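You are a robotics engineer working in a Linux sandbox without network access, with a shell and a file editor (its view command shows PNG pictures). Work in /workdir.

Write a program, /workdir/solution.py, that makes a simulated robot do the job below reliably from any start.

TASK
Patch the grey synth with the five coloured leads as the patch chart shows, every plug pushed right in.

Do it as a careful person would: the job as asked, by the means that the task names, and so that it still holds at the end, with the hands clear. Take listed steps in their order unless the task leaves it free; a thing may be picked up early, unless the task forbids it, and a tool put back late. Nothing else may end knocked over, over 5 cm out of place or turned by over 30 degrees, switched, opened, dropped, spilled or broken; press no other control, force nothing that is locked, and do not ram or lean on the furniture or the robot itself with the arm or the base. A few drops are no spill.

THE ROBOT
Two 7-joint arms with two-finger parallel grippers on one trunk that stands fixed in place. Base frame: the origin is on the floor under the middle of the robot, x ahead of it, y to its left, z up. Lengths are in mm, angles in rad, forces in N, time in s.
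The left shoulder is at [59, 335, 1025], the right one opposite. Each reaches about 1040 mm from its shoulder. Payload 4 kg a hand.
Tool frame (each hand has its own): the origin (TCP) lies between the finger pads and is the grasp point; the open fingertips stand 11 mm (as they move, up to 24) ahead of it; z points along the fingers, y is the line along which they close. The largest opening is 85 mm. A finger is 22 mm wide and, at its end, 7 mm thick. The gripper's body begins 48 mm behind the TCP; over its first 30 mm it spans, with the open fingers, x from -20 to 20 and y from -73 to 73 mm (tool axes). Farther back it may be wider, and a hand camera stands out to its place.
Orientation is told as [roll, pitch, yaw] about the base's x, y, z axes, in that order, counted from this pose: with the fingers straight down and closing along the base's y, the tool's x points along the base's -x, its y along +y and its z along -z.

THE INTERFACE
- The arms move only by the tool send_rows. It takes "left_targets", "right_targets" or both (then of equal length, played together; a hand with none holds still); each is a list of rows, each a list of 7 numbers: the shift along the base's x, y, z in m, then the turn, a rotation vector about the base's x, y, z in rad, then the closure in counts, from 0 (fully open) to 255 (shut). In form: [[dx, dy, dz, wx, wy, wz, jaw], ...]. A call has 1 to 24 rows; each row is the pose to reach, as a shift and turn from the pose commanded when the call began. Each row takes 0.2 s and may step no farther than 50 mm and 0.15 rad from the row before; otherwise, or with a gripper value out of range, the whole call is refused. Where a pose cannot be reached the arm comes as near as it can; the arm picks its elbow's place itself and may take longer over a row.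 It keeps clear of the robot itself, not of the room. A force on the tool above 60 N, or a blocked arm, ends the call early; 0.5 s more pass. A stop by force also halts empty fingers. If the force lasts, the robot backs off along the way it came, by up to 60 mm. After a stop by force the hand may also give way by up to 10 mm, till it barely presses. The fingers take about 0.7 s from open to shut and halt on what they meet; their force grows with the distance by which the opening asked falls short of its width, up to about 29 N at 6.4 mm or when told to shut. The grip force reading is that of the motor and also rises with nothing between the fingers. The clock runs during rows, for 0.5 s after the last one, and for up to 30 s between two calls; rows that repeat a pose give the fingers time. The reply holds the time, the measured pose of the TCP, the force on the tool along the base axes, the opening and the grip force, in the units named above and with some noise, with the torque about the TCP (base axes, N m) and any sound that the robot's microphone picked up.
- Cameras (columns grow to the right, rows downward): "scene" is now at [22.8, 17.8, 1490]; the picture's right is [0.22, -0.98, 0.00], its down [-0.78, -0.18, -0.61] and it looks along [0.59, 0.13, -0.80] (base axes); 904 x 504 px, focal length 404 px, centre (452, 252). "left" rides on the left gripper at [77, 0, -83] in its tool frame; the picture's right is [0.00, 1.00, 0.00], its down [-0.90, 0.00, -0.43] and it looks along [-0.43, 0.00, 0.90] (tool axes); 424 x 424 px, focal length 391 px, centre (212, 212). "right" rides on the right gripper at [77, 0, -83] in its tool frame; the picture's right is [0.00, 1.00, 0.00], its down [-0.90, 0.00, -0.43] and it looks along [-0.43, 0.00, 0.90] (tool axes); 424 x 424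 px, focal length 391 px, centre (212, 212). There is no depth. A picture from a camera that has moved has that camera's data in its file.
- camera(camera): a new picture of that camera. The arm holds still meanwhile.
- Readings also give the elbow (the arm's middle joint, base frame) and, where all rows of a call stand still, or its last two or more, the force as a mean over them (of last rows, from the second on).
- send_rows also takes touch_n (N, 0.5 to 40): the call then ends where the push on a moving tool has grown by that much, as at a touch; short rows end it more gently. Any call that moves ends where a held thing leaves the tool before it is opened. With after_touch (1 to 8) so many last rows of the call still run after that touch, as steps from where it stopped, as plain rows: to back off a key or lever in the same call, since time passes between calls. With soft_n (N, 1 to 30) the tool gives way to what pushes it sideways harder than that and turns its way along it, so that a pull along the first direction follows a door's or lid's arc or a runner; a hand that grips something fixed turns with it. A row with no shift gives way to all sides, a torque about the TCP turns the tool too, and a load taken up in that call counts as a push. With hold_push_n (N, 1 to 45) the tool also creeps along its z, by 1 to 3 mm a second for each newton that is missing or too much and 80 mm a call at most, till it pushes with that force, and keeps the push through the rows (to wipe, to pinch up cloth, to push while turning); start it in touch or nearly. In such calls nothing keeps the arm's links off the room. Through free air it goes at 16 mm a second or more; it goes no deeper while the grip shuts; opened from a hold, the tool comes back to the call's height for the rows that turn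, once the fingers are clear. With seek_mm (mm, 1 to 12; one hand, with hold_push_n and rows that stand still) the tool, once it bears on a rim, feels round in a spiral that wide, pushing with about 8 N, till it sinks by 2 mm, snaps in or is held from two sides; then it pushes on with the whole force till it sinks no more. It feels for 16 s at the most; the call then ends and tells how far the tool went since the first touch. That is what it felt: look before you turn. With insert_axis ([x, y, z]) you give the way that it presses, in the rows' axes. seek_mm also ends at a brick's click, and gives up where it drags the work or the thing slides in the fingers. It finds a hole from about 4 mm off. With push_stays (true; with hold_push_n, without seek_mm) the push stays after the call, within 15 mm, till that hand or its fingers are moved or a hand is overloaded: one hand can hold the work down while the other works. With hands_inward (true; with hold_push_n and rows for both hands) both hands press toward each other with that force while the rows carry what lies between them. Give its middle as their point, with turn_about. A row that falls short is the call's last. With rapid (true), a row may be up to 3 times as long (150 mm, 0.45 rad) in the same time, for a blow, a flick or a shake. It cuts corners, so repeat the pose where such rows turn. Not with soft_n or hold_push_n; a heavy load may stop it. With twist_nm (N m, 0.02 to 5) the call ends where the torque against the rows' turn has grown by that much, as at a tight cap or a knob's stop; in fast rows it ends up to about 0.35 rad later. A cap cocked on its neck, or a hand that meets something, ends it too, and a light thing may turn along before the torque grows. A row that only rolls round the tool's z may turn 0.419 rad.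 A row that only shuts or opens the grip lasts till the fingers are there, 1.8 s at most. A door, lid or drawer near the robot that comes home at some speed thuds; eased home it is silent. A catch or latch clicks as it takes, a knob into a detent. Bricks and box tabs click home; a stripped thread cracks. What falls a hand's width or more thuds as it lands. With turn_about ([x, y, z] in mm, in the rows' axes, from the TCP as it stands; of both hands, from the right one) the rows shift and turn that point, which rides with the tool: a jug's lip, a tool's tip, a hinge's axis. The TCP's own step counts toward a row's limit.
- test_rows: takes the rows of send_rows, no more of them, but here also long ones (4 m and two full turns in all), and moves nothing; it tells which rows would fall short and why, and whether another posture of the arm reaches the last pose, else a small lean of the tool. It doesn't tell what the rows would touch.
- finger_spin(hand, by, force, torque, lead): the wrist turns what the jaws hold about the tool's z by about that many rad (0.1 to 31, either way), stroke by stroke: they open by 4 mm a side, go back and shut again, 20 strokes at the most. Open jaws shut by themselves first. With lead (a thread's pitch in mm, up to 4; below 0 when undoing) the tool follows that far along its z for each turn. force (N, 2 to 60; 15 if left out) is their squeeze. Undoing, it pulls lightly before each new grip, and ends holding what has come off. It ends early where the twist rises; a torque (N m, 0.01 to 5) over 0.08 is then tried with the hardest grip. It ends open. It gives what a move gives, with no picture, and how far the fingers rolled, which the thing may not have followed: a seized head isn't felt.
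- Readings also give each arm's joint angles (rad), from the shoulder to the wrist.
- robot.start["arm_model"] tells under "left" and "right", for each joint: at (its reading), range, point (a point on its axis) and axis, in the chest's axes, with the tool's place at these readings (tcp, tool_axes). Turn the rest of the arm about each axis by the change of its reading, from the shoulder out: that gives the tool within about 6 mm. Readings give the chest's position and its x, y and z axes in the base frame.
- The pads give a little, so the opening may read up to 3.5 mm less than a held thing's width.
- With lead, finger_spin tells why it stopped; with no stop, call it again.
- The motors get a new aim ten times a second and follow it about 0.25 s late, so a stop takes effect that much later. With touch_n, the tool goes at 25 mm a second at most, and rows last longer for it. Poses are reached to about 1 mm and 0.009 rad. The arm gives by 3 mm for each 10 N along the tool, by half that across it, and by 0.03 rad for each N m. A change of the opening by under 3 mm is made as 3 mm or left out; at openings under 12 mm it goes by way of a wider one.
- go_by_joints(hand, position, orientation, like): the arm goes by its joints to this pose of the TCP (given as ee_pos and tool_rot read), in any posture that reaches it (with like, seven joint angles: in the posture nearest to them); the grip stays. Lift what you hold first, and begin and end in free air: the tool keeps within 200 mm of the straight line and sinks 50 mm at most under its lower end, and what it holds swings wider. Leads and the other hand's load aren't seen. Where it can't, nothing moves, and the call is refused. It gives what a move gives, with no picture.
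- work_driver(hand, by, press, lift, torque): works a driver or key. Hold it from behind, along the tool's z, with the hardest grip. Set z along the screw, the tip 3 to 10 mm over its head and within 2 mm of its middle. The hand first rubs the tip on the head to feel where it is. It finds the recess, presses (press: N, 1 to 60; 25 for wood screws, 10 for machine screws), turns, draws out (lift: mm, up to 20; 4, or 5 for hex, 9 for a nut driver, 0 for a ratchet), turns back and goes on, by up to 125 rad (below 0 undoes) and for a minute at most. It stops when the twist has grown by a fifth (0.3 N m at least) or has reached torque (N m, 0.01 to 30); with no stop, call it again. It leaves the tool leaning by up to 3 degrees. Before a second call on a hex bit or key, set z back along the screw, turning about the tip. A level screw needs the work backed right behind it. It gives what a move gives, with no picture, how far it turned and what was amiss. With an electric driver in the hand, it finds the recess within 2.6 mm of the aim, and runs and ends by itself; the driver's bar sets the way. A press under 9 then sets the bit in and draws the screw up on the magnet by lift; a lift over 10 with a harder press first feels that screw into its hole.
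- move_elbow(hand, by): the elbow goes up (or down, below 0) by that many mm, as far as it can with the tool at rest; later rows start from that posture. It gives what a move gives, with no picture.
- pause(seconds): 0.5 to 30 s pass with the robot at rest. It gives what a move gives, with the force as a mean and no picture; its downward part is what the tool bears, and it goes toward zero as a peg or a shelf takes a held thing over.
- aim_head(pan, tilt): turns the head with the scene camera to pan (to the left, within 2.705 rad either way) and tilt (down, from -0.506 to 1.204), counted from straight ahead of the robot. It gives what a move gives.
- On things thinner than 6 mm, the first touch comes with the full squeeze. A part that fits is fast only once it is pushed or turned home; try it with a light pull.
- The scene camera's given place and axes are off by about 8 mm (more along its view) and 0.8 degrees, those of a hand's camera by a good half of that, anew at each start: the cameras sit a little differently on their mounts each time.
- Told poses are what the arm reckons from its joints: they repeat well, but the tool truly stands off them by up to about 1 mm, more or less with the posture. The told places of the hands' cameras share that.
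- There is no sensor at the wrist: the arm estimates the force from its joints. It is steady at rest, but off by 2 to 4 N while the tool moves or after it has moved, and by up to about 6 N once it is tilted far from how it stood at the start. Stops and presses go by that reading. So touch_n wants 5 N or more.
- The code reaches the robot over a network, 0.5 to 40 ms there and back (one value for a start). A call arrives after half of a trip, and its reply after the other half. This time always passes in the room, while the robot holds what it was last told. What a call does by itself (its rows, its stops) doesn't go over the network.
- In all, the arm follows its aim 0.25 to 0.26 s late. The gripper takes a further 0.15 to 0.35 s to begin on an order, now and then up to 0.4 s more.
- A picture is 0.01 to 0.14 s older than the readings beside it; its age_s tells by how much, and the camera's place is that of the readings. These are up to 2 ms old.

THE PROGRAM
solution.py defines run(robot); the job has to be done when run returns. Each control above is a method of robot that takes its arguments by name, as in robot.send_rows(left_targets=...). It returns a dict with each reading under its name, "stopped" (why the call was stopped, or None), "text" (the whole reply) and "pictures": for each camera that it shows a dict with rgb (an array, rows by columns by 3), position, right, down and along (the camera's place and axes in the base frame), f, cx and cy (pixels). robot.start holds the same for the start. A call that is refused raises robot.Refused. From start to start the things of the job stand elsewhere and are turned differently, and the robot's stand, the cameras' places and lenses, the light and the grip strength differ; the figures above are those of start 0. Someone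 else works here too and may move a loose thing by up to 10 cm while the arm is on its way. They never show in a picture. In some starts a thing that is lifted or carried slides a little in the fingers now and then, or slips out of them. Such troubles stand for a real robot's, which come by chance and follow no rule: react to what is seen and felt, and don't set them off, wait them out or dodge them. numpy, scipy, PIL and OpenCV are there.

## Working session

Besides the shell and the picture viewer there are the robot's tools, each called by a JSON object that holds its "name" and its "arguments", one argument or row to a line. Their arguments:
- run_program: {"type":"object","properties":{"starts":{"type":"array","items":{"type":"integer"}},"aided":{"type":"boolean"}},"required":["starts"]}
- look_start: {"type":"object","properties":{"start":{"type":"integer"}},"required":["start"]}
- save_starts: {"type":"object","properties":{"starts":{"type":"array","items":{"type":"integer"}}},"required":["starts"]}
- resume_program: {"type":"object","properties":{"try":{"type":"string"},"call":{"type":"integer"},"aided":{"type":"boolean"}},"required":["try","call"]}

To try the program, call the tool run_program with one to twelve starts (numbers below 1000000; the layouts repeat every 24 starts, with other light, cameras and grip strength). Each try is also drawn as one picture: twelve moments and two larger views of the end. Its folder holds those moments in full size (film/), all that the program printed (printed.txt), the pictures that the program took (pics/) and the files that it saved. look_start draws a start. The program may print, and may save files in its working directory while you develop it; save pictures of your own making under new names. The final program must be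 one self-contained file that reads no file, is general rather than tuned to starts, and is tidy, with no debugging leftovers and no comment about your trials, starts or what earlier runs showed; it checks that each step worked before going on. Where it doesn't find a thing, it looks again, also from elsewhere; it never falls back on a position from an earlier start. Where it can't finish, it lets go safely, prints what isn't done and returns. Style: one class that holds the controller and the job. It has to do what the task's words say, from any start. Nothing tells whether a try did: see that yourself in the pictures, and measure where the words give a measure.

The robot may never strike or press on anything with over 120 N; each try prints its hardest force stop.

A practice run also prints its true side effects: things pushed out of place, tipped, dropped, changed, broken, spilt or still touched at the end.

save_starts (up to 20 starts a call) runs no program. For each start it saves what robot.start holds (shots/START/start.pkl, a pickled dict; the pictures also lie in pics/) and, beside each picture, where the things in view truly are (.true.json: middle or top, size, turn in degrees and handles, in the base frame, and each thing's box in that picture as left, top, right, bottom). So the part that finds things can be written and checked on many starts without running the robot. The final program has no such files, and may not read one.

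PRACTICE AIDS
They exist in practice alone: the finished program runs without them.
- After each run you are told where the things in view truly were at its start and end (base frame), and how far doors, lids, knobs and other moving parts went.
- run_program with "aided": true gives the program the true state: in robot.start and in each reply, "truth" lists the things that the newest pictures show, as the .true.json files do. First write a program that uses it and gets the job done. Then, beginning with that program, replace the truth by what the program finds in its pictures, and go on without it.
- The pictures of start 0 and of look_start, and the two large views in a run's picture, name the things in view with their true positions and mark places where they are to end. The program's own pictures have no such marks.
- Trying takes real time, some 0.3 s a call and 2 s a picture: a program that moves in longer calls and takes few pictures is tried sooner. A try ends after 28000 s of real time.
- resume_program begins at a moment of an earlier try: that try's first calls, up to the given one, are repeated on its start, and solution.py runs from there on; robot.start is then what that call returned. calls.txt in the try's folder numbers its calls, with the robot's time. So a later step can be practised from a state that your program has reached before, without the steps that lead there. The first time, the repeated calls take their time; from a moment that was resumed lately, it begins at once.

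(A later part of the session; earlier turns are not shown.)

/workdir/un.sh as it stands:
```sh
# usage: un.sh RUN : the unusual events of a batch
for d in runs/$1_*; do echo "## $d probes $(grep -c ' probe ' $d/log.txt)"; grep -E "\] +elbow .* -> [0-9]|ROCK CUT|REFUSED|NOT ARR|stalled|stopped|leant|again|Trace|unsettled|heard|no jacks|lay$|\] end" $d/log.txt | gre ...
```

{"name": "run_program", "arguments": {
  "starts": [264016,264040,264020,264021,264022,264023,264000,264001,264003,264004,264005,264006]
}}

```text
start 264016: the program ran to its end; ended at 903 s after 429 calls; force stops 0; side effects: none; picture: runs/045_start264016/film.png
truly, at the start (base frame, mm): green patch lead middle [573.0, 386.0, 733.0]; green plug middle [666.0, 375.0, 736.0], turned -109.0 degrees; green plug middle [652.0, 335.0, 736.0], turned -109.0 degrees; red patch lead middle [462.0, 271.0, 733.0]; red plug middle [553.0, 245.0, 736.0], turned -119.0 degrees; red plug middle [532.0, 209.0, 736.0], turned -119.0 degrees; white patch lead middle [438.0, 120.0, 733.0]; white plug middle [530.0, 136.0, 736.0], turned -93.0 degrees; white plug middle [529.0, 94.0, 736.0], turned -93.0 degrees; yellow patch lead middle [561.0, -124.0, 733.0]; yellow plug middle [627.0, -57.0, 736.0], turned -58.0 degrees; yellow plug middle [650.0, -93.0, 736.0], turned -58.0 degrees; blue patch lead middle [467.0, -146.0, 733.0]; blue plug middle [531.0, -78.0, 736.0], turned -56.0 degrees; blue plug middle [554.0, -113.0, 736.0], turned -57.0 degrees; model head middle [461.0, -255.0, 740.0], turned -60.0 degrees
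truly, at the end (base frame, mm): green patch lead middle [513.0, 98.0, 762.0]; green plug middle [598.0, 134.0, 767.0], turned -89.0 degrees; green plug middle [600.0, 77.0, 802.0], turned -88.0 degrees; red patch lead middle [512.0, 222.0, 789.0]; red plug middle [597.0, 172.0, 767.0], turned -89.0 degrees; red plug middle [595.0, 267.0, 802.0], turned 91.0 degrees; white patch lead middle [514.0, 33.0, 764.0]; white plug middle [600.0, 39.0, 802.0], turned -89.0 degrees; white plug middle [601.0, 20.0, 767.0], turned -88.0 degrees; yellow patch lead middle [513.0, 173.0, 783.0]; yellow plug middle [599.0, 115.0, 802.0], turned 91.0 degrees; yellow plug middle [595.0, 247.0, 767.0], turned -88.0 degrees; blue patch lead middle [513.0, 122.0, 770.0]; blue plug middle [599.0, 96.0, 767.0], turned -89.0 degrees; blue plug middle [598.0, 152.0, 802.0], turned -88.0 degrees; model hip block middle [465.0, -360.0, 742.0], turned -78.0 degrees
filled 10 time 903.0 attempts 11

start 264040: the program ran to its end; ended at 892 s after 410 calls; force stops 0; side effects: none; picture: runs/045_start264040/film.png
truly, at the start (base frame, mm): green patch lead middle [573.0, 385.0, 733.0]; green plug middle [666.0, 374.0, 736.0], turned -109.0 degrees; green plug middle [653.0, 335.0, 736.0], turned -109.0 degrees; red patch lead middle [462.0, 271.0, 733.0]; red plug middle [553.0, 245.0, 736.0], turned -119.0 degrees; red plug middle [532.0, 208.0, 736.0], turned -119.0 degrees; white patch lead middle [438.0, 120.0, 733.0]; white plug middle [530.0, 136.0, 736.0], turned -93.0 degrees; white plug middle [529.0, 94.0, 736.0], turned -93.0 degrees; yellow patch lead middle [561.0, -124.0, 733.0]; yellow plug middle [627.0, -58.0, 736.0], turned -58.0 degrees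; yellow plug middle [650.0, -93.0, 736.0], turned -58.0 degrees; blue patch lead middle [467.0, -146.0, 733.0]; blue plug middle [531.0, -78.0, 736.0], turned -56.0 degrees; blue plug middle [554.0, -113.0, 736.0], turned -57.0 degrees; patch synth middle [659.0, 144.0, 780.0], turned -89.0 degrees
truly, at the end (base frame, mm): green patch lead middle [513.0, 98.0, 761.0]; green plug middle [598.0, 133.0, 767.0], turned -89.0 degrees; green plug middle [599.0, 76.0, 802.0], turned -88.0 degrees; red patch lead middle [508.0, 215.0, 773.0]; red plug middle [595.0, 266.0, 802.0], turned -89.0 degrees; red plug middle [597.0, 171.0, 767.0], turned -89.0 degrees; white patch lead middle [514.0, 32.0, 765.0]; white plug middle [601.0, 38.0, 802.0], turned -89.0 degrees; white plug middle [601.0, 19.0, 767.0], turned -88.0 degrees; yellow patch lead middle [511.0, 180.0, 775.0]; yellow plug middle [595.0, 247.0, 767.0], turned -88.0 degrees; yellow plug middle [598.0, 114.0, 802.0], turned -89.0 degrees; blue patch lead middle [514.0, 121.0, 769.0]; blue plug middle [599.0, 95.0, 767.0], turned -89.0 degrees; blue plug middle [598.0, 152.0, 802.0], turned -88.0 degrees; model hip block middle [465.0, -360.0, 742.0], turned -78.0 degrees
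filled 10 time 892.2 attempts 10

start 264020: the program ran to its end; ended at 1184 s after 695 calls; force stops 0; side effects: none; picture: runs/045_start264020/film.png
truly, at the start (base frame, mm): green patch lead middle [514.0, 380.0, 733.0]; green plug middle [607.0, 371.0, 736.0], turned -108.0 degrees; green plug middle [594.0, 331.0, 736.0], turned -108.0 degrees; red patch lead middle [558.0, 203.0, 734.0]; red plug middle [639.0, 252.0, 736.0], turned -72.0 degrees; red plug middle [651.0, 211.0, 736.0], turned -70.0 degrees; white patch lead middle [569.0, 195.0, 735.0]; white plug middle [658.0, 161.0, 736.0], turned -121.0 degrees; white plug middle [629.0, 126.0, 736.0], turned -127.0 degrees; yellow patch lead middle [468.0, -17.0, 733.0]; yellow plug middle [527.0, 57.0, 736.0], turned -52.0 degrees; yellow plug middle [553.0, 24.0, 736.0], turned -52.0 degrees; blue patch lead middle [566.0, -61.0, 733.0]; blue plug middle [648.0, -15.0, 736.0], turned -74.0 degrees; blue plug middle [660.0, -55.0, 736.0], turned -74.0 degrees; model head middle [511.0, -255.0, 740.0], turned -60.0 degrees
truly, at the end (base frame, mm): green patch lead middle [612.0, 109.0, 765.0]; green plug middle [699.0, 146.0, 767.0], turned -88.0 degrees; green plug middle [700.0, 89.0, 802.0], turned -88.0 degrees; red patch lead middle [612.0, 63.0, 743.0]; red plug middle [526.0, 87.0, 736.0], turned -106.0 degrees; red plug middle [529.0, 103.0, 736.0], turned -120.0 degrees; white patch lead middle [624.0, 58.0, 764.0]; white plug middle [702.0, 32.0, 767.0], turned -88.0 degrees; white plug middle [702.0, 51.0, 802.0], turned -88.0 degrees; yellow patch lead middle [614.0, 184.0, 767.0]; yellow plug middle [695.0, 260.0, 767.0], turned -88.0 degrees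; yellow plug middle [699.0, 127.0, 802.0], turned -88.0 degrees; blue patch lead middle [614.0, 146.0, 778.0]; blue plug middle [700.0, 108.0, 767.0], turned -89.0 degrees; blue plug middle [698.0, 165.0, 802.0], turned 92.0 degrees; model hip block middle [515.0, -360.0, 742.0], turned -78.0 degrees
Stopped: too many attempts failed.
Not done: the red lead has a plug that is not right in.
filled 8 time 1183.6 attempts 8

start 264021: the program ran to its end; ended at 983 s after 472 calls; force stops 0; side effects: none; picture: runs/045_start264021/film.png
truly, at the start (base frame, mm): green patch lead middle [472.0, 360.0, 733.0]; green plug middle [565.0, 360.0, 736.0], turned -103.0 degrees; green plug middle [556.0, 319.0, 736.0], turned -103.0 degrees; red patch lead middle [466.0, 253.0, 733.0]; red plug middle [557.0, 278.0, 736.0], turned -88.0 degrees; red plug middle [558.0, 236.0, 736.0], turned -88.0 degrees; white patch lead middle [494.0, 136.0, 733.0]; white plug middle [578.0, 177.0, 736.0], turned -76.0 degrees; white plug middle [588.0, 137.0, 736.0], turned -76.0 degrees; yellow patch lead middle [510.0, 70.0, 734.0]; yellow plug middle [603.0, 100.0, 736.0], turned -84.0 degrees; yellow plug middle [601.0, 54.0, 736.0], turned -84.0 degrees; blue patch lead middle [507.0, 25.0, 734.0]; blue plug middle [600.0, 11.0, 736.0], turned -109.0 degrees; blue plug middle [587.0, -24.0, 736.0], turned -111.0 degrees; model head middle [511.0, -205.0, 740.0], turned -60.0 degrees
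truly, at the end (base frame, mm): green patch lead middle [594.0, 199.0, 765.0]; green plug middle [668.0, 148.0, 802.0], turned -110.0 degrees; red patch lead middle [646.0, 316.0, 776.0]; red plug middle [733.0, 326.0, 802.0], turned -109.0 degrees; white patch lead middle [574.0, 136.0, 760.0]; white plug middle [655.0, 112.0, 802.0], turned -110.0 degrees; white plug middle [648.0, 94.0, 767.0], turned -110.0 degrees; yellow patch lead middle [625.0, 276.0, 776.0]; yellow plug middle [726.0, 308.0, 767.0], turned -110.0 degrees; yellow plug middle [681.0, 183.0, 802.0], turned 70.0 degrees; blue patch lead middle [605.0, 226.0, 785.0]; blue plug middle [674.0, 165.0, 767.0], turned -110.0 degrees; blue plug middle [694.0, 219.0, 802.0], turned 70.0 degrees; model hip block middle [515.0, -310.0, 742.0], turned -78.0 degrees; model head middle [511.0, -205.0, 740.0], turned -60.0 degrees
filled 10 time 983.3 attempts 12

start 264022: the program ran to its end; ended at 995 s after 486 calls; force stops 0; side effects: none; picture: runs/045_start264022/film.png
truly, at the start (base frame, mm): green patch lead middle [582.0, 416.0, 733.0]; green plug middle [675.0, 402.0, 736.0], turned -111.0 degrees; green plug middle [660.0, 363.0, 736.0], turned -111.0 degrees; red patch lead middle [590.0, 291.0, 733.0]; red plug middle [679.0, 322.0, 736.0], turned -84.0 degrees; red plug middle [684.0, 280.0, 736.0], turned -84.0 degrees; white patch lead middle [560.0, 131.0, 733.0]; white plug middle [648.0, 163.0, 736.0], turned -83.0 degrees; white plug middle [653.0, 121.0, 736.0], turned -83.0 degrees; yellow patch lead middle [485.0, 82.0, 733.0]; yellow plug middle [575.0, 55.0, 736.0], turned -120.0 degrees; yellow plug middle [554.0, 18.0, 736.0], turned -120.0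 degrees; blue patch lead middle [459.0, -16.0, 733.0]; blue plug middle [547.0, -50.0, 736.0], turned -124.0 degrees; blue plug middle [524.0, -85.0, 736.0], turned -124.0 degrees; model head middle [511.0, -256.0, 740.0], turned -60.0 degrees
truly, at the end (base frame, mm): green patch lead middle [608.0, 35.0, 764.0]; green plug middle [695.0, 69.0, 767.0], turned -90.0 degrees; green plug middle [695.0, 12.0, 802.0], turned -90.0 degrees; red patch lead middle [611.0, 160.0, 789.0]; red plug middle [695.0, 107.0, 767.0], turned -90.0 degrees; red plug middle [696.0, 202.0, 802.0], turned 90.0 degrees; white patch lead middle [608.0, -37.0, 774.0]; white plug middle [694.0, -45.0, 767.0], turned -90.0 degrees; white plug middle [695.0, -26.0, 802.0], turned 90.0 degrees; yellow patch lead middle [611.0, 121.0, 780.0]; yellow plug middle [695.0, 50.0, 802.0], turned -91.0 degrees; yellow plug middle [696.0, 183.0, 767.0], turned 90.0 degrees; blue patch lead middle [608.0, 62.0, 765.0]; blue plug middle [695.0, 88.0, 802.0], turned -90.0 degrees; blue plug middle [695.0, 31.0, 767.0], turned -90.0 degrees; model hip block middle [515.0, -360.0, 742.0], turned -78.0 degrees
filled 10 time 994.9 attempts 16

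start 264023: the program ran to its end; ended at 907 s after 431 calls; force stops 0; side effects: none; picture: runs/045_start264023/film.png
truly, at the start (base frame, mm): green patch lead middle [466.0, 466.0, 733.0]; green plug middle [558.0, 448.0, 736.0], turned -114.0 degrees; green plug middle [542.0, 409.0, 736.0], turned -113.0 degrees; red patch lead middle [487.0, 372.0, 733.0]; red plug middle [579.0, 354.0, 736.0], turned -114.0 degrees; red plug middle [562.0, 316.0, 736.0], turned -114.0 degrees; white patch lead middle [463.0, 246.0, 736.0]; white plug middle [549.0, 263.0, 737.0], turned 107.0 degrees; white plug middle [555.0, 244.0, 736.0], turned 83.0 degrees; yellow patch lead middle [491.0, 156.0, 733.0]; yellow plug middle [586.0, 149.0, 736.0], turned -102.0 degrees; yellow plug middle [572.0, 111.0, 736.0], turned -109.0 degrees; blue patch lead middle [454.0, 45.0, 733.0]; blue plug middle [545.0, 65.0, 736.0], turned -91.0 degrees; blue plug middle [545.0, 23.0, 736.0], turned -91.0 degrees; model head middle [511.0, -155.0, 740.0], turned -60.0 degrees
truly, at the end (base frame, mm): green patch lead middle [598.0, 265.0, 768.0]; green plug middle [675.0, 219.0, 802.0], turned -108.0 degrees; red patch lead middle [636.0, 382.0, 769.0]; red plug middle [733.0, 400.0, 802.0], turned -108.0 degrees; white patch lead middle [579.0, 199.0, 767.0]; white plug middle [663.0, 182.0, 802.0], turned -108.0 degrees; white plug middle [657.0, 164.0, 767.0], turned 72.0 degrees; yellow patch lead middle [628.0, 346.0, 773.0]; yellow plug middle [686.0, 255.0, 802.0], turned -108.0 degrees; yellow plug middle [727.0, 381.0, 767.0], turned 72.0 degrees; blue patch lead middle [610.0, 297.0, 778.0]; blue plug middle [680.0, 237.0, 767.0], turned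 -108.0 degrees; blue plug middle [698.0, 291.0, 802.0], turned 72.0 degrees; model hip block middle [515.0, -260.0, 742.0], turned -78.0 degrees; black piano key middle [528.0, -596.0, 744.0], turned -93.0 degrees
filled 10 time 906.6 attempts 11

start 264000: the program ran to its end; ended at 899 s after 425 calls; force stops 0; side effects: none; picture: runs/045_start264000/film.png
truly, at the start (base frame, mm): green patch lead middle [604.0, 402.0, 733.0]; green plug middle [698.0, 408.0, 736.0], turned -99.0 degrees; green plug middle [692.0, 366.0, 736.0], turned -99.0 degrees; red patch lead middle [557.0, 262.0, 733.0]; red plug middle [629.0, 322.0, 736.0], turned -63.0 degrees; red plug middle [648.0, 284.0, 736.0], turned -63.0 degrees; white patch lead middle [522.0, 154.0, 733.0]; white plug middle [616.0, 149.0, 736.0], turned -105.0 degrees; white plug middle [605.0, 109.0, 736.0], turned -105.0 degrees; yellow patch lead middle [470.0, 30.0, 733.0]; yellow plug middle [562.0, 52.0, 736.0], turned -90.0 degrees; yellow plug middle [562.0, 10.0, 736.0], turned -90.0 degrees; blue patch lead middle [518.0, -37.0, 733.0]; blue plug middle [609.0, -62.0, 736.0], turned -119.0 degrees; blue plug middle [589.0, -99.0, 736.0], turned -119.0 degrees; model head middle [511.0, -255.0, 740.0], turned -60.0 degrees
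truly, at the end (base frame, mm): green patch lead middle [580.0, 25.0, 784.0]; green plug middle [668.0, 6.0, 802.0], turned 93.0 degrees; green plug middle [665.0, 63.0, 767.0], turned -87.0 degrees; red patch lead middle [576.0, 149.0, 789.0]; red plug middle [663.0, 101.0, 767.0], turned -88.0 degrees; red plug middle [659.0, 196.0, 802.0], turned 93.0 degrees; white patch lead middle [584.0, -48.0, 774.0]; white plug middle [671.0, -51.0, 767.0], turned -87.0 degrees; white plug middle [670.0, -32.0, 802.0], turned 93.0 degrees; yellow patch lead middle [578.0, 110.0, 780.0]; yellow plug middle [666.0, 44.0, 802.0], turned -87.0 degrees; yellow plug middle [660.0, 177.0, 767.0], turned 93.0 degrees; blue patch lead middle [577.0, 48.0, 771.0]; blue plug middle [667.0, 25.0, 767.0], turned 93.0 degrees; blue plug middle [664.0, 82.0, 802.0], turned -87.0 degrees; model hip block middle [515.0, -360.0, 742.0], turned -78.0 degrees
filled 10 time 898.7 attempts 11

start 264001: the program ran to its end; ended at 1112 s after 543 calls; force stops 0; side effects: none; picture: runs/045_start264001/film.png
truly, at the start (base frame, mm): green patch lead middle [603.0, 371.0, 733.0]; green plug middle [693.0, 398.0, 736.0], turned -85.0 degrees; green plug middle [696.0, 357.0, 736.0], turned -85.0 degrees; red patch lead middle [508.0, 251.0, 733.0]; red plug middle [602.0, 258.0, 736.0], turned -99.0 degrees; red plug middle [595.0, 217.0, 736.0], turned -99.0 degrees; white patch lead middle [515.0, 157.0, 733.0]; white plug middle [605.0, 129.0, 736.0], turned -120.0 degrees; white plug middle [584.0, 93.0, 736.0], turned -120.0 degrees; yellow patch lead middle [488.0, 26.0, 733.0]; yellow plug middle [579.0, 51.0, 736.0], turned -87.0 degrees; yellow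 plug middle [581.0, 9.0, 736.0], turned -87.0 degrees; blue patch lead middle [483.0, -102.0, 733.0]; blue plug middle [576.0, -87.0, 736.0], turned -94.0 degrees; blue plug middle [573.0, -129.0, 736.0], turned -94.0 degrees; model head middle [511.0, -255.0, 740.0], turned -60.0 degrees
truly, at the end (base frame, mm): green patch lead middle [497.0, 48.0, 782.0]; green plug middle [587.0, 44.0, 802.0], turned 102.0 degrees; green plug middle [575.0, 99.0, 767.0], turned -78.0 degrees; red patch lead middle [490.0, 141.0, 793.0]; red plug middle [567.0, 137.0, 767.0], turned -79.0 degrees; red plug middle [547.0, 229.0, 802.0], turned 102.0 degrees; white patch lead middle [509.0, -14.0, 768.0]; white plug middle [595.0, 7.0, 802.0], turned -78.0 degrees; white plug middle [599.0, -12.0, 767.0], turned -77.0 degrees; yellow patch lead middle [480.0, 140.0, 784.0]; yellow plug middle [579.0, 81.0, 802.0], turned 102.0 degrees; yellow plug middle [550.0, 211.0, 767.0], turned -78.0 degrees; blue patch lead middle [491.0, 67.0, 773.0]; blue plug middle [583.0, 62.0, 767.0], turned 102.0 degrees; blue plug middle [571.0, 118.0, 802.0], turned -78.0 degrees; model hip block middle [515.0, -360.0, 742.0], turned -78.0 degrees
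filled 10 time 1112.3 attempts 14

start 264003: the program ran to its end; ended at 889 s after 419 calls; force stops 0; side effects: none; picture: runs/045_start264003/film.png
truly, at the start (base frame, mm): green patch lead middle [431.0, 274.0, 733.0]; green plug middle [506.0, 327.0, 736.0], turned -65.0 degrees; green plug middle [524.0, 294.0, 736.0], turned -69.0 degrees; red patch lead middle [457.0, 208.0, 733.0]; red plug middle [548.0, 228.0, 736.0], turned -87.0 degrees; red plug middle [548.0, 186.0, 736.0], turned -93.0 degrees; white patch lead middle [460.0, 137.0, 733.0]; white plug middle [552.0, 156.0, 736.0], turned -91.0 degrees; white plug middle [551.0, 114.0, 736.0], turned -91.0 degrees; yellow patch lead middle [434.0, 46.0, 733.0]; yellow plug middle [525.0, 71.0, 736.0], turned -88.0 degrees; yellow plug middle [527.0, 29.0, 736.0], turned -88.0 degrees; blue patch lead middle [436.0, -50.0, 733.0]; blue plug middle [524.0, -17.0, 736.0], turned -83.0 degrees; blue plug middle [530.0, -59.0, 736.0], turned -83.0 degrees; model head middle [461.0, -256.0, 740.0], turned -60.0 degrees
truly, at the end (base frame, mm): green patch lead middle [517.0, 81.0, 783.0]; green plug middle [599.0, 44.0, 802.0], turned 81.0 degrees; green plug middle [608.0, 100.0, 767.0], turned -99.0 degrees; red patch lead middle [536.0, 198.0, 766.0]; red plug middle [628.0, 232.0, 802.0], turned -99.0 degrees; red plug middle [613.0, 138.0, 767.0], turned -99.0 degrees; white patch lead middle [506.0, 8.0, 775.0]; white plug middle [590.0, -12.0, 767.0], turned -99.0 degrees; white plug middle [593.0, 6.0, 802.0], turned 80.0 degrees; yellow patch lead middle [533.0, 156.0, 765.0]; yellow plug middle [625.0, 213.0, 767.0], turned -99.0 degrees; yellow plug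 middle [605.0, 82.0, 802.0], turned -99.0 degrees; blue patch lead middle [523.0, 111.0, 761.0]; blue plug middle [611.0, 119.0, 802.0], turned -99.0 degrees; blue plug middle [602.0, 63.0, 767.0], turned -99.0 degrees; model hip block middle [465.0, -360.0, 742.0], turned -78.0 degrees
filled 10 time 888.8 attempts 11

start 264004: the program ran to its end; ended at 940 s after 442 calls; force stops 0; side effects: none; picture: runs/045_start264004/film.png
truly, at the start (base frame, mm): green patch lead middle [448.0, 282.0, 733.0]; green plug middle [538.0, 311.0, 736.0], turned -85.0 degrees; green plug middle [541.0, 269.0, 736.0], turned -85.0 degrees; red patch lead middle [410.0, 223.0, 733.0]; red plug middle [504.0, 231.0, 736.0], turned -98.0 degrees; red plug middle [498.0, 190.0, 736.0], turned -98.0 degrees; white patch lead middle [412.0, 153.0, 733.0]; white plug middle [505.0, 150.0, 736.0], turned -104.0 degrees; white plug middle [495.0, 110.0, 736.0], turned -104.0 degrees; yellow patch lead middle [571.0, -113.0, 733.0]; yellow plug middle [653.0, -67.0, 736.0], turned -74.0 degrees; yellow plug middle [665.0, -108.0, 736.0], turned -74.0 degrees; blue patch lead middle [454.0, -96.0, 733.0]; blue plug middle [545.0, -72.0, 736.0], turned -89.0 degrees; blue plug middle [546.0, -114.0, 736.0], turned -89.0 degrees; black piano key middle [478.0, -696.0, 744.0], turned -93.0 degrees
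truly, at the end (base frame, mm): green patch lead middle [572.0, 98.0, 764.0]; green plug middle [661.0, 122.0, 767.0], turned -94.0 degrees; green plug middle [657.0, 65.0, 802.0], turned -94.0 degrees; red patch lead middle [583.0, 219.0, 789.0]; red plug middle [664.0, 160.0, 767.0], turned -94.0 degrees; red plug middle [670.0, 255.0, 802.0], turned 86.0 degrees; white patch lead middle [568.0, 20.0, 776.0]; white plug middle [653.0, 8.0, 767.0], turned -94.0 degrees; white plug middle [654.0, 27.0, 802.0], turned 86.0 degrees; yellow patch lead middle [581.0, 171.0, 764.0]; yellow plug middle [669.0, 236.0, 767.0], turned -94.0 degrees; yellow plug middle [659.0, 103.0, 802.0], turned -95.0 degrees; blue patch lead middle [576.0, 127.0, 761.0]; blue plug middle [662.0, 141.0, 802.0], turned -94.0 degrees; blue plug middle [658.0, 84.0, 767.0], turned -94.0 degrees; model hip block middle [465.0, -360.0, 742.0], turned -78.0 degrees
filled 10 time 940.4 attempts 12

start 264005: the program ran to its end; ended at 855 s after 393 calls; force stops 0; side effects: none; picture: runs/045_start264005/film.png
truly, at the start (base frame, mm): green patch lead middle [474.0, 345.0, 733.0]; green plug middle [567.0, 352.0, 736.0], turned -98.0 degrees; green plug middle [561.0, 311.0, 736.0], turned -98.0 degrees; red patch lead middle [533.0, 205.0, 733.0]; red plug middle [624.0, 228.0, 736.0], turned -86.0 degrees; red plug middle [626.0, 191.0, 736.0], turned -90.0 degrees; white patch lead middle [515.0, 143.0, 733.0]; white plug middle [608.0, 129.0, 736.0], turned -108.0 degrees; white plug middle [593.0, 92.0, 736.0], turned -112.0 degrees; yellow patch lead middle [501.0, 26.0, 733.0]; yellow plug middle [594.0, 40.0, 736.0], turned -94.0 degrees; yellow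 plug middle [591.0, -2.0, 736.0], turned -94.0 degrees; blue patch lead middle [583.0, -127.0, 733.0]; blue plug middle [672.0, -96.0, 736.0], turned -84.0 degrees; blue plug middle [676.0, -138.0, 736.0], turned -84.0 degrees; model head middle [511.0, -256.0, 740.0], turned -60.0 degrees
truly, at the end (base frame, mm): green patch lead middle [613.0, 117.0, 765.0]; green plug middle [705.0, 136.0, 767.0], turned -100.0 degrees; green plug middle [695.0, 80.0, 802.0], turned -100.0 degrees; red patch lead middle [635.0, 234.0, 766.0]; red plug middle [728.0, 267.0, 802.0], turned -100.0 degrees; white patch lead middle [602.0, 46.0, 766.0]; white plug middle [685.0, 24.0, 767.0], turned -100.0 degrees; white plug middle [689.0, 42.0, 802.0], turned -100.0 degrees; yellow patch lead middle [631.0, 188.0, 766.0]; yellow plug middle [725.0, 248.0, 767.0], turned -100.0 degrees; yellow plug middle [702.0, 117.0, 802.0], turned -100.0 degrees; blue patch lead middle [622.0, 151.0, 779.0]; blue plug middle [699.0, 98.0, 767.0], turned -100.0 degrees; blue plug middle [708.0, 154.0, 802.0], turned 80.0 degrees; model hip block middle [515.0, -360.0, 742.0], turned -78.0 degrees; model head middle [511.0, -256.0, 740.0], turned -60.0 degrees
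filled 10 time 854.8 attempts 10

start 264006: the program ran to its end; ended at 898 s after 426 calls; force stops 0; side effects: none; picture: runs/045_start264006/film.png
truly, at the start (base frame, mm): green patch lead middle [517.0, 470.0, 733.0]; green plug middle [606.0, 439.0, 736.0], turned -122.0 degrees; green plug middle [583.0, 403.0, 736.0], turned -122.0 degrees; red patch lead middle [460.0, 318.0, 733.0]; red plug middle [553.0, 306.0, 736.0], turned -111.0 degrees; red plug middle [538.0, 266.0, 736.0], turned -111.0 degrees; white patch lead middle [462.0, 134.0, 733.0]; white plug middle [545.0, 176.0, 736.0], turned -76.0 degrees; white plug middle [556.0, 135.0, 736.0], turned -76.0 degrees; yellow patch lead middle [440.0, 48.0, 733.0]; yellow plug middle [527.0, 86.0, 736.0], turned -79.0 degrees; yellow plug middle [534.0, 45.0, 736.0], turned -79.0 degrees; blue patch lead middle [556.0, -84.0, 733.0]; blue plug middle [649.0, -71.0, 736.0], turned -95.0 degrees; blue plug middle [645.0, -112.0, 736.0], turned -95.0 degrees; model head middle [461.0, -206.0, 740.0], turned -60.0 degrees
truly, at the end (base frame, mm): green patch lead middle [516.0, 92.0, 784.0]; green plug middle [600.0, 62.0, 802.0], turned 86.0 degrees; green plug middle [604.0, 119.0, 767.0], turned -94.0 degrees; red patch lead middle [524.0, 211.0, 767.0]; red plug middle [614.0, 252.0, 802.0], turned -94.0 degrees; red plug middle [607.0, 157.0, 767.0], turned -94.0 degrees; white patch lead middle [511.0, 18.0, 774.0]; white plug middle [596.0, 5.0, 767.0], turned -94.0 degrees; white plug middle [598.0, 24.0, 802.0], turned 86.0 degrees; yellow patch lead middle [524.0, 171.0, 768.0]; yellow plug middle [612.0, 233.0, 767.0], turned -94.0 degrees; yellow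 plug middle [603.0, 100.0, 802.0], turned -94.0 degrees; blue patch lead middle [518.0, 113.0, 764.0]; blue plug middle [602.0, 81.0, 767.0], turned 86.0 degrees; blue plug middle [606.0, 138.0, 802.0], turned -94.0 degrees; model hip block middle [465.0, -310.0, 742.0], turned -78.0 degrees
filled 10 time 898.4 attempts 11
```

```bash
cd /workdir; sh un.sh 045
```

```text
## runs/045_start264000 probes 10
[254] == yellow lay
[425] end 898.7 real 834 elbow -118 10
## runs/045_start264001 probes 10
[338] == white lay
   [352] stopped in row 5 (left hand): the force on the tool changed by as much as was asked; the commanded pose now li []
[352]    NOT ARRIVED [548.16 353.89 772.3   -0.52   0.     0.  ] [561.9  202.4  775.2   -0.52   0.     0.01] [ 0.31  0.8   0.1   1.6  -0.11  0.73  0.3
[352]    stalled [ 1.6 -2.3  2.3] 2.3
[355]    NOT ARRIVED [564.22 200.96 920.    -0.52   0.     0.01] [560.9  200.6  908.9   -0.52  -0.     0.01] [ 0.31  0.6   0.11  1.48 -0.08  1.05  0.3
[357]    NOT ARRIVED [595.8  302.17 989.71   0.     0.     0.52] [594.2  305.5  999.6    0.     0.     0.52] [ 0.28  0.27  0.27  1.84 -0.1   0.52  0.0
[363] no jacks seen
   [375]  ['the left upper arm leant on something, up to 24 N']
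[401] == white lay
   [504] stopped in row 3 (left hand): the force on the tool changed by as much as was asked; the commanded pose now li []
[504]    NOT ARRIVED [624.78 148.63 803.1   -0.07   0.     0.26] [624.96 148.62 833.69  -0.06   0.     0.26] [-0.05  0.75 -0.69  1.65 -2.31 -0.78  2.1
[504]    stalled [ 0.  -2.9  1. ] 19.9
[543] end 1112.3 real 1003 elbow -82 10
## runs/045_start264003 probes 10
[176] == yellow lay
[419] end 888.8 real 853 elbow -98 10
## runs/045_start264004 probes 10
[331] == white lay
[442] end 940.4 real 840 elbow -107 10
## runs/045_start264005 probes 10
[393] end 854.8 real 801 elbow -100 10
## runs/045_start264006 probes 10
[251] == yellow lay
[426] end 898.4 real 821 elbow -122 10
## runs/045_start264016 probes 10
[186]    elbow 22 -> 1 6
[322] == red lay
[429] end 903.0 real 835 elbow -109 10
## runs/045_start264020 probes 8
[328] == red lay
[335] == red lay
[342] == red lay
[350] == red lay
[357] == red lay
[364] == red lay
[371] == red lay
[379] == red lay
[386] == red lay
[393] == red lay
[400] == red lay
[408] == red lay
[415] == red lay
[422] == red lay
[429] == red lay
[437] == red lay
[444] == red lay
[450] == red lay
[456] == red lay
[464] == red lay
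[471] == red lay
[477] == red lay
[484] == red lay
[492] == red lay
[499] == red lay
[506] == red lay
[513] == red lay
[521] == red lay
[528] == red lay
[535] == red lay
[541] == red lay
[550] == red lay
[557] == red lay
[564] == red lay
[571] == red lay
[579] == red lay
[586] == red lay
[593] == red lay
[599] == red lay
[608] == red lay
[615] == red lay
[621] == red lay
[628] == red lay
[636] == red lay
[643] == red lay
[650] == red lay
[657] == red lay
[665] == red lay
[672] == red lay
[678] == red lay
[684] == red lay
[692] == red lay
[695] end 1183.6 real 971 elbow -130 8
## runs/045_start264021 probes 11
[256] == red lay
[280] == white lay
[472] end 983.3 real 964 elbow -127 10
## runs/045_start264022 probes 10
[250] == yellow lay
[272] == yellow lay
[319] == yellow lay
[486] end 994.9 real 931 elbow -146 10
## runs/045_start264023 probes 10
[253] == red lay
[431] end 906.6 real 855 elbow -130 10
## runs/045_start264040 probes 10
[190]    elbow 50 -> 3 8
[410] end 892.2 real 875 elbow -103 10
```

```bash
cd /workdir && ls && wc -l src/*.py && cat src/a_head.py
```

```text
ba0.py
ba1.py
base.py
body.py
dg.sh
e1.py
e2.py
e24.py
e25.py
e26.py
e27.py
e28.py
e29.py
e3.py
e30.py
e31.py
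e32.py
e33.py
e34.py
e35.py
e36.py
e4.py
e4d.py
ed.py
exp.py
hands.py
inhand.py
lay.py
lays.py
lg.sh
map999.png
maps.py
maps2.py
mk.sh
mkexp.py
mkres.py
mo.py
mock.py
mont.py
mp.py
pics
pushes.py
pushes2.py
rec.py
runs
seg.sh
shots
sol_keep.py
solution.py
src
src_016
src_018
src_020
src_021
src_023
src_024
src_025
src_029
src_032
src_033
src_039
src_045
start0
syn.py
t_avg.py
t_back.py
t_cal.py
t_cal0.py
t_ch.py
t_ch0.py
t_col.py
t_data.py
t_drag.py
t_elb.py
t_elb2.py
t_first.py
t_hand.py
t_head.py
t_ik.py
t_ik2.py
t_insp.py
t_insp2.py
t_map.py
t_moved.py
t_out.py
t_outd.py
t_outv.py
t_plan.py
t_plan2.py
t_plan3.py
t_plan4.py
t_plug.py
t_post.py
t_reach.py
t_reach2.py
t_ready.py
t_ref.py
t_res.py
t_syn.py
t_syn2.py
t_tail.py
t_touch.py
t_tow.py
t_tr.py
t_wall.py
t_white.py
t_why.py
trail.py
un.sh
v
  263 src/a_head.py
  173 src/b_move.py
  224 src/c_see.py
   97 src/d_map.py
  222 src/e_plan.py
  345 src/f_act.py
   53 src/z_dbg.py
 1377 total
"""Patches the synth as its chart shows, one plug at a time, with the left hand.

Lengths are in mm, angles in rad. A hand pose is [x, y, z, yaw, roll, tilt]: the camera side of the
hand faces the heading yaw, the fingers point ahead by tilt, and the hand leans to its right by roll.
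Places at the synth are (u, d, h): right of the panel's middle, in front of it and over the table.
"""
from functools import cache
from itertools import permutations
from types import SimpleNamespace

import cv2
import numpy as np
from scipy import ndimage
from scipy.optimize import least_squares
from scipy.spatial import KDTree
from scipy.spatial.transform import Rotation

TABLE = 730.0
UP = np.array([0.0, 0.0, 1.0])

# The hand, in its tool frame.
TCP = np.zeros(3)
LENS = np.array([77.0, 0.0, -83.0])
FINGER_REACH, FINGER_HALF_WIDTH = 23.5, 11.0
FINGERTIP = np.array([0.0, 0.0, FINGER_REACH])
OPEN, FOR_PLUG, FOR_CORD, SHUT = 0, 196, 214, 255
# Cross-sections (z, x from, x to, half-width in y) of the nearly shut hand and wrist, and of the camera.
HAND_SECTIONS = ((23, -11, 11, 18), (0, -13, 13, 25), (-26, -16, 16, 41), (-62, -16, 16, 64), (-90, -36, 36, 46),
                 (-140, -42, 42, 42), (-160, -48, 80, 50), (-360, -48, 48, 55))
CAMERA_SECTIONS = ((-72, 55, 102, 24), (-115, 55, 112, 24))
# Ways to take a plug, the best first: the hand's tilt, and how far ahead of the plug's middle the fingers reach.
GRIPS = ((0.26, 9.0), (0.26, 4.0), (0.39, 5.0), (0.52, 6.0))
CORD_GRIPS = ((0.0, 11.0), (0.26, 16.0))
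LEAN = np.radians(30)

# The left arm: how near and far its wrist can be from the shoulder, and the room that its elbow needs.
SHOULDER, WRIST = np.array([59.0, 335.0, 1025.0]), np.array([0.0, 0.0, -309.0])
WRIST_RANGE, ELBOW_RADIUS, HEAD_ROOM = (260.0, 712.0), 75.0, 170.0
AMPLE, MM_A_RAD = 65.0, 200.0     # a posture's margin that is enough, and what a joint's angle counts for in it
HOME, HOME_POSTURE = np.array([520.0, 200.0, 1010.0, 0.0, 0.0, 0.15]), np.array([0.3, 0.3, 0.0, 1.7, 0.0, 1.0, -0.3])
PARKED = np.array([360.0, 340.0, 1120.0, 0.0, 0.0, 0.0])      # clear of the work and of the head camera's view

# The synth. Jacks 0 to 6 are the upper row and 7 to 13 the lower one, each from the left.
SYNTH_HALF_WIDTH, SYNTH_DEPTH, SYNTH_HEIGHT = 158.0, 99.0, 100.0
JACKS = np.array([(-123.5 + 38 * k + 19 * row, 0, 72.5 - 35 * row) for row in (0, 1) for k in range(7)])

# How unsure the panel's x, y and yaw and the hand camera's seat are: at first, and once they have been measured.
UNKNOWN, SHIFTED = np.array([20, 20, 0.1] + [8] * 3 + [0.016] * 3), np.array([4, 4, 0.01] + [0] * 6)

# The chart draws the panel enlarged on a leaning card, its upper jacks at this height.
CHART_SCALE, CHART_LEAN, CHART_HEIGHT = 1.3, np.radians(30), 125.0

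# A plug, along its axis from its middle.
PIN_TIP, BARREL_FRONT, BARREL_BACK, BOOT_END = 27.0, 13.0, -17.0, -27.0
PLUG_RADIUS, CORD_RADIUS, PIN_LENGTH = 6.0, 1.45, PIN_TIP - BARREL_FRONT

# A lead that is held by one plug: the height at which it hangs free, and where the tip of the other one then is.
HANG_HEIGHT, HANG_TILT = 360.0, 0.5
HANGS_BEHIND, HANGS_BELOW = 85.0, 315.0
LEASH = 225.0           # how far from the cord's end at a jack its other end may be laid

CARRY_HEIGHT, TOW_HEIGHT = 95.0, 18.0
TOW_LIMIT = 320.0       # the least x to which a cord is towed
SNAG_FORCE = 8.0
PUSH_FORCE = 24.0       # more would shift the synth
ROCK = 0.07             # by how much the hand tilts to and fro while it pushes
SAG = 1.2               # how far the pin's tip dips under a light push
# Where the pin feels for a jack (right, up), and the dips that a plug may have in the fingers.
PROBES = sorted(((1.8 * column, 2.0 * row + column % 2) for column in range(-2, 3) for row in range(-4, 4)),
                key=lambda offset: np.hypot(1.5 * offset[0], offset[1] - 0.3))[:27]
DIPS = (0.0, 0.13, -0.1, 0.26)
ROOM = 18.0             # free space that the fingers need beside a plug's axis
ROUNDS = 60
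# Where the table is mapped from: how far to either side, in front of the panel and up.
SURVEYS = ((190, 90, 370), (270, 190, 370), (260, 10, 330), (110, 130, 280))

# Hue, its tolerance and the saturation of the coloured leads.
HUES = {'red': (2, 14, 0.66), 'yellow': (46, 11, 0.72), 'green': (130, 35, 0.44), 'blue': (219, 20, 0.60)}
COLOURS = (*HUES, 'white')


def ahead(yaw):
    """The level unit vector with that heading."""
    return np.array([np.cos(yaw), np.sin(yaw), 0.0])


def hand_axes(yaw, roll, tilt):
    """The tool's axes, as columns."""
    return Rotation.from_euler('ZXY', [yaw, roll, -tilt]).as_matrix() * [1, -1, -1]


def nearest_turn(angle, reference):
    """The same direction as angle, within half a turn of reference."""
    return reference + (angle - reference + np.pi) % (2 * np.pi) - np.pi


def shifted(pose, point):
    """A hand's pose, told for another point of its tool frame."""
    return np.r_[pose[:3] + hand_axes(*pose[3:]) @ point, pose[3:]]


def tool_frames(poses, point=TCP, step=45.0):
    """The tool's places and axes, a row apart, that take a point of it through the poses."""
    poses = np.array(poses, float)
    path = [poses[0]]
    for stop in poses[1:]:
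        turn = np.abs(stop[3:] - path[-1][3:]).sum()
        way = np.linalg.norm(stop[:3] - path[-1][:3]) + turn * np.linalg.norm(point)
        path += list(np.linspace(path[-1], stop, 2 + int(max(way / step, turn / 0.14)))[1:])
    return [(pose[:3] - hand_axes(*pose[3:]) @ point, hand_axes(*pose[3:])) for pose in path]


def grid(*ranges):
    """All combinations of the given values, one to a row."""
    return np.stack(np.meshgrid(*ranges, indexing='ij'), -1).reshape(-1, len(ranges)).astype(float)


def batches(rows, size=10000):
    return np.array_split(rows, 1 + len(rows) // size)


def span(half, step):
    return np.arange(-half, half + step / 2, step)


def placed(points, poses):
    """Points (ahead, left, ...) of a thing at each of its poses (x, y, yaw): poses by points by coordinates."""
    points, poses = np.asarray(points, float), np.atleast_2d(poses)
    cos, sin = np.cos(poses[:, 2:3]), np.sin(poses[:, 2:3])
    result = np.repeat(points[None], len(poses), 0)
    result[..., 0] = poses[:, 0:1] + cos * points[:, 0] - sin * points[:, 1]
    result[..., 1] = poses[:, 1:2] + sin * points[:, 0] + cos * points[:, 1]
    return result


def relative(points, pose):
    """How far ahead and to the left of a pose (x, y, yaw) the points are."""
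    return placed(points[:, :2] - pose[:2], [0, 0, -pose[2]])[0].T


def polyline(*corners, step=4.0):
    """Points along the straight lines from corner to corner."""
    return np.concatenate([np.linspace(a, b, 2 + int(np.linalg.norm(np.subtract(b, a)) / step))
                           for a, b in zip(corners, corners[1:])])


def heading(offsets):
    return np.arctan2(offsets[..., 1], offsets[..., 0])


def risk(room, doubt):
    """The chance that the fingers find too little room, where so much is expected."""
    return 1 / (1 + np.exp((room - ROOM) / doubt))


def cheapest(options):
    """Of some pairs of a cost and a choice, the one that costs least."""
    return min(options, key=lambda option: option[0], default=(np.inf, None))


def unit(vector):
    return vector / np.linalg.norm(vector)


def hand_outline():
    """Points along the edges of the hand, in its tool frame."""
    return np.concatenate([polyline(*[(section[x], y * section[3], section[0]) for section in sections], step=12)
                           for sections in (HAND_SECTIONS, CAMERA_SECTIONS) for x in (1, 2) for y in (-1, 0, 1)])


@cache
def lean_for(jack, filled):
    """The roll with which the hand passes the plugs in the filled jacks round a jack; None if there is none."""
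    u, _, h = (JACKS[list(filled - {jack})] - JACKS[jack]).T
    z, _, _, half_width = np.transpose(HAND_SECTIONS)
    for lean in (0, LEAN, -LEAN):
        aside, up = u * np.cos(lean) - h * np.sin(lean), u * np.sin(lean) + h * np.cos(lean)
        if (np.abs(aside) > PLUG_RADIUS + np.interp(up, FINGER_REACH - 2 - z, half_width, left=-np.inf)).all():
            return lean
    return None


def swivel(postures):
    """How far the upper arm is turned about itself; beyond a quarter turn the elbow goes behind the shoulder."""
    return np.abs(postures[..., [0, 2]]).max(-1)


def camera_pose(x, y, z, yaw, tilt):
    """The hand's pose that has its camera at a place."""
    return shifted(np.array([x, y, z, yaw, 0, tilt]), -LENS)


def table_grasp(pose, tilt, front):
    """The hand's pose with its fingertips just over the table, reaching to front ahead of a pose (x, y, yaw)."""
    low = FINGER_REACH * np.cos(tilt) + FINGER_HALF_WIDTH * np.sin(tilt)
    fore = FINGER_REACH * np.sin(tilt) + FINGER_HALF_WIDTH * np.cos(tilt)
    yaw = nearest_turn(pose[2], heading(pose[:2] - SHOULDER[:2]) + 0.25)
    return np.r_[np.r_[pose[:2], TABLE + low + 0.8] + ahead(yaw) * (front - fore), yaw, 0, tilt]


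def held(pose, grasp):
    """A plug at a pose (x, y, yaw) on the table as a grasp holds it: its tip in the tool frame and the hand's tilt."""
    tip = np.r_[pose[:2], TABLE + PLUG_RADIUS] + PIN_TIP * ahead(grasp[3])
    return SimpleNamespace(tip=(tip - grasp[:3]) @ hand_axes(*grasp[3:]) * [1, 0, 1], tilt=grasp[5])


def tip_in(grip):
    """Where in the tool frame a grip holds the tip of a plug."""
    return held(np.zeros(3), table_grasp(np.zeros(3), *grip)).tip


def sample(image, pixels):
    """The image's values at pixels (..., column and row); zero outside it."""
    return ndimage.map_coordinates(image, np.moveaxis(pixels[..., ::-1], -1, 0), order=1)


def tints(rgb):
    """For each coloured lead, how well each pixel fits its colour, from 0 to 1; then hue and saturation."""
    hue, saturation, value = cv2.split(cv2.cvtColor(rgb / np.float32(255), cv2.COLOR_RGB2HSV))
    saturation = saturation * value / (value + 0.05)
    fits = {}
    for colour, (middle, tolerance, full) in HUES.items():
        off = np.abs((hue - middle + 180) % 360 - 180)
        fits[colour] = np.clip((saturation / full - 0.2) / 0.65, 0, 1) * np.clip(3 - 2.5 * off / tolerance, 0, 1)
    return fits, hue, saturation


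def bright_strips(light, tinted, known):
    """How much each pixel of a map looks like part of a bright thing that is no wider than a plug, from 0 to 1."""
    light = cv2.GaussianBlur(light, (0, 0), 0.8)
    usual = ndimage.percentile_filter(np.where(known, light, np.median(light[known]))[2::5, 2::5], 70, 11)
    bare = np.where(cv2.dilate(tinted, np.ones((5, 5))) < 0.4, light, cv2.resize(usual, light.shape[::-1]))
    ground = cv2.morphologyEx(np.where(known, bare, np.float32(255)), cv2.MORPH_OPEN,
                              cv2.getStructuringElement(cv2.MORPH_ELLIPSE, (17, 17)))
    return np.clip((light / (ground + 1) - 1.14) / 0.26, 0, 1)


class Patcher:
    """Finds the synth, reads its chart, and patches it lead by lead."""

    def __init__(self, robot):
        self.robot = robot
        self.state = robot.start
        self.jaw = OPEN
        self.yaw = 0.0                # the hand's last yaw, which tells which way round it has turned
        self.mount = np.zeros(6)      # how the hand camera truly sits: shift and turn in its own axes
        self.panel = None             # x, y and yaw of the foot of the panel's middle
        self.chart = None             # x, y and yaw of the drawing on the chart
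        self.patch = {}               # colour: its two jacks
        self.filled = {}              # jack: colour
        self.proud = []               # the jacks whose plugs stood out when last looked at
        self.checked = True           # whether the synth and its plugs are known to be as noted
        self.popped = False           # whether a plug was heard coming out since they were looked at
        self.wall = SHOULDER[1] + 120     # the y of the wall on the left; taken as close till it is seen
        self.edge = None              # the x of the table's front edge
        self.offsets = [SAG / 2 * UP]     # from jacks as seen to where the pin was best aimed
        self.map = None
        self.attempts = []            # (colour, place) of each plug or cord that has been tried for
        self.drapes = []              # (colour, place) from which each lead has been let down
        self.setbacks = dict.fromkeys(COLOURS, 0)     # how often each lead had to be laid out or was not found
        self.presses = [0] * len(JACKS)               # how often the plug in each jack has been pressed again
        self.outline = hand_outline()
```

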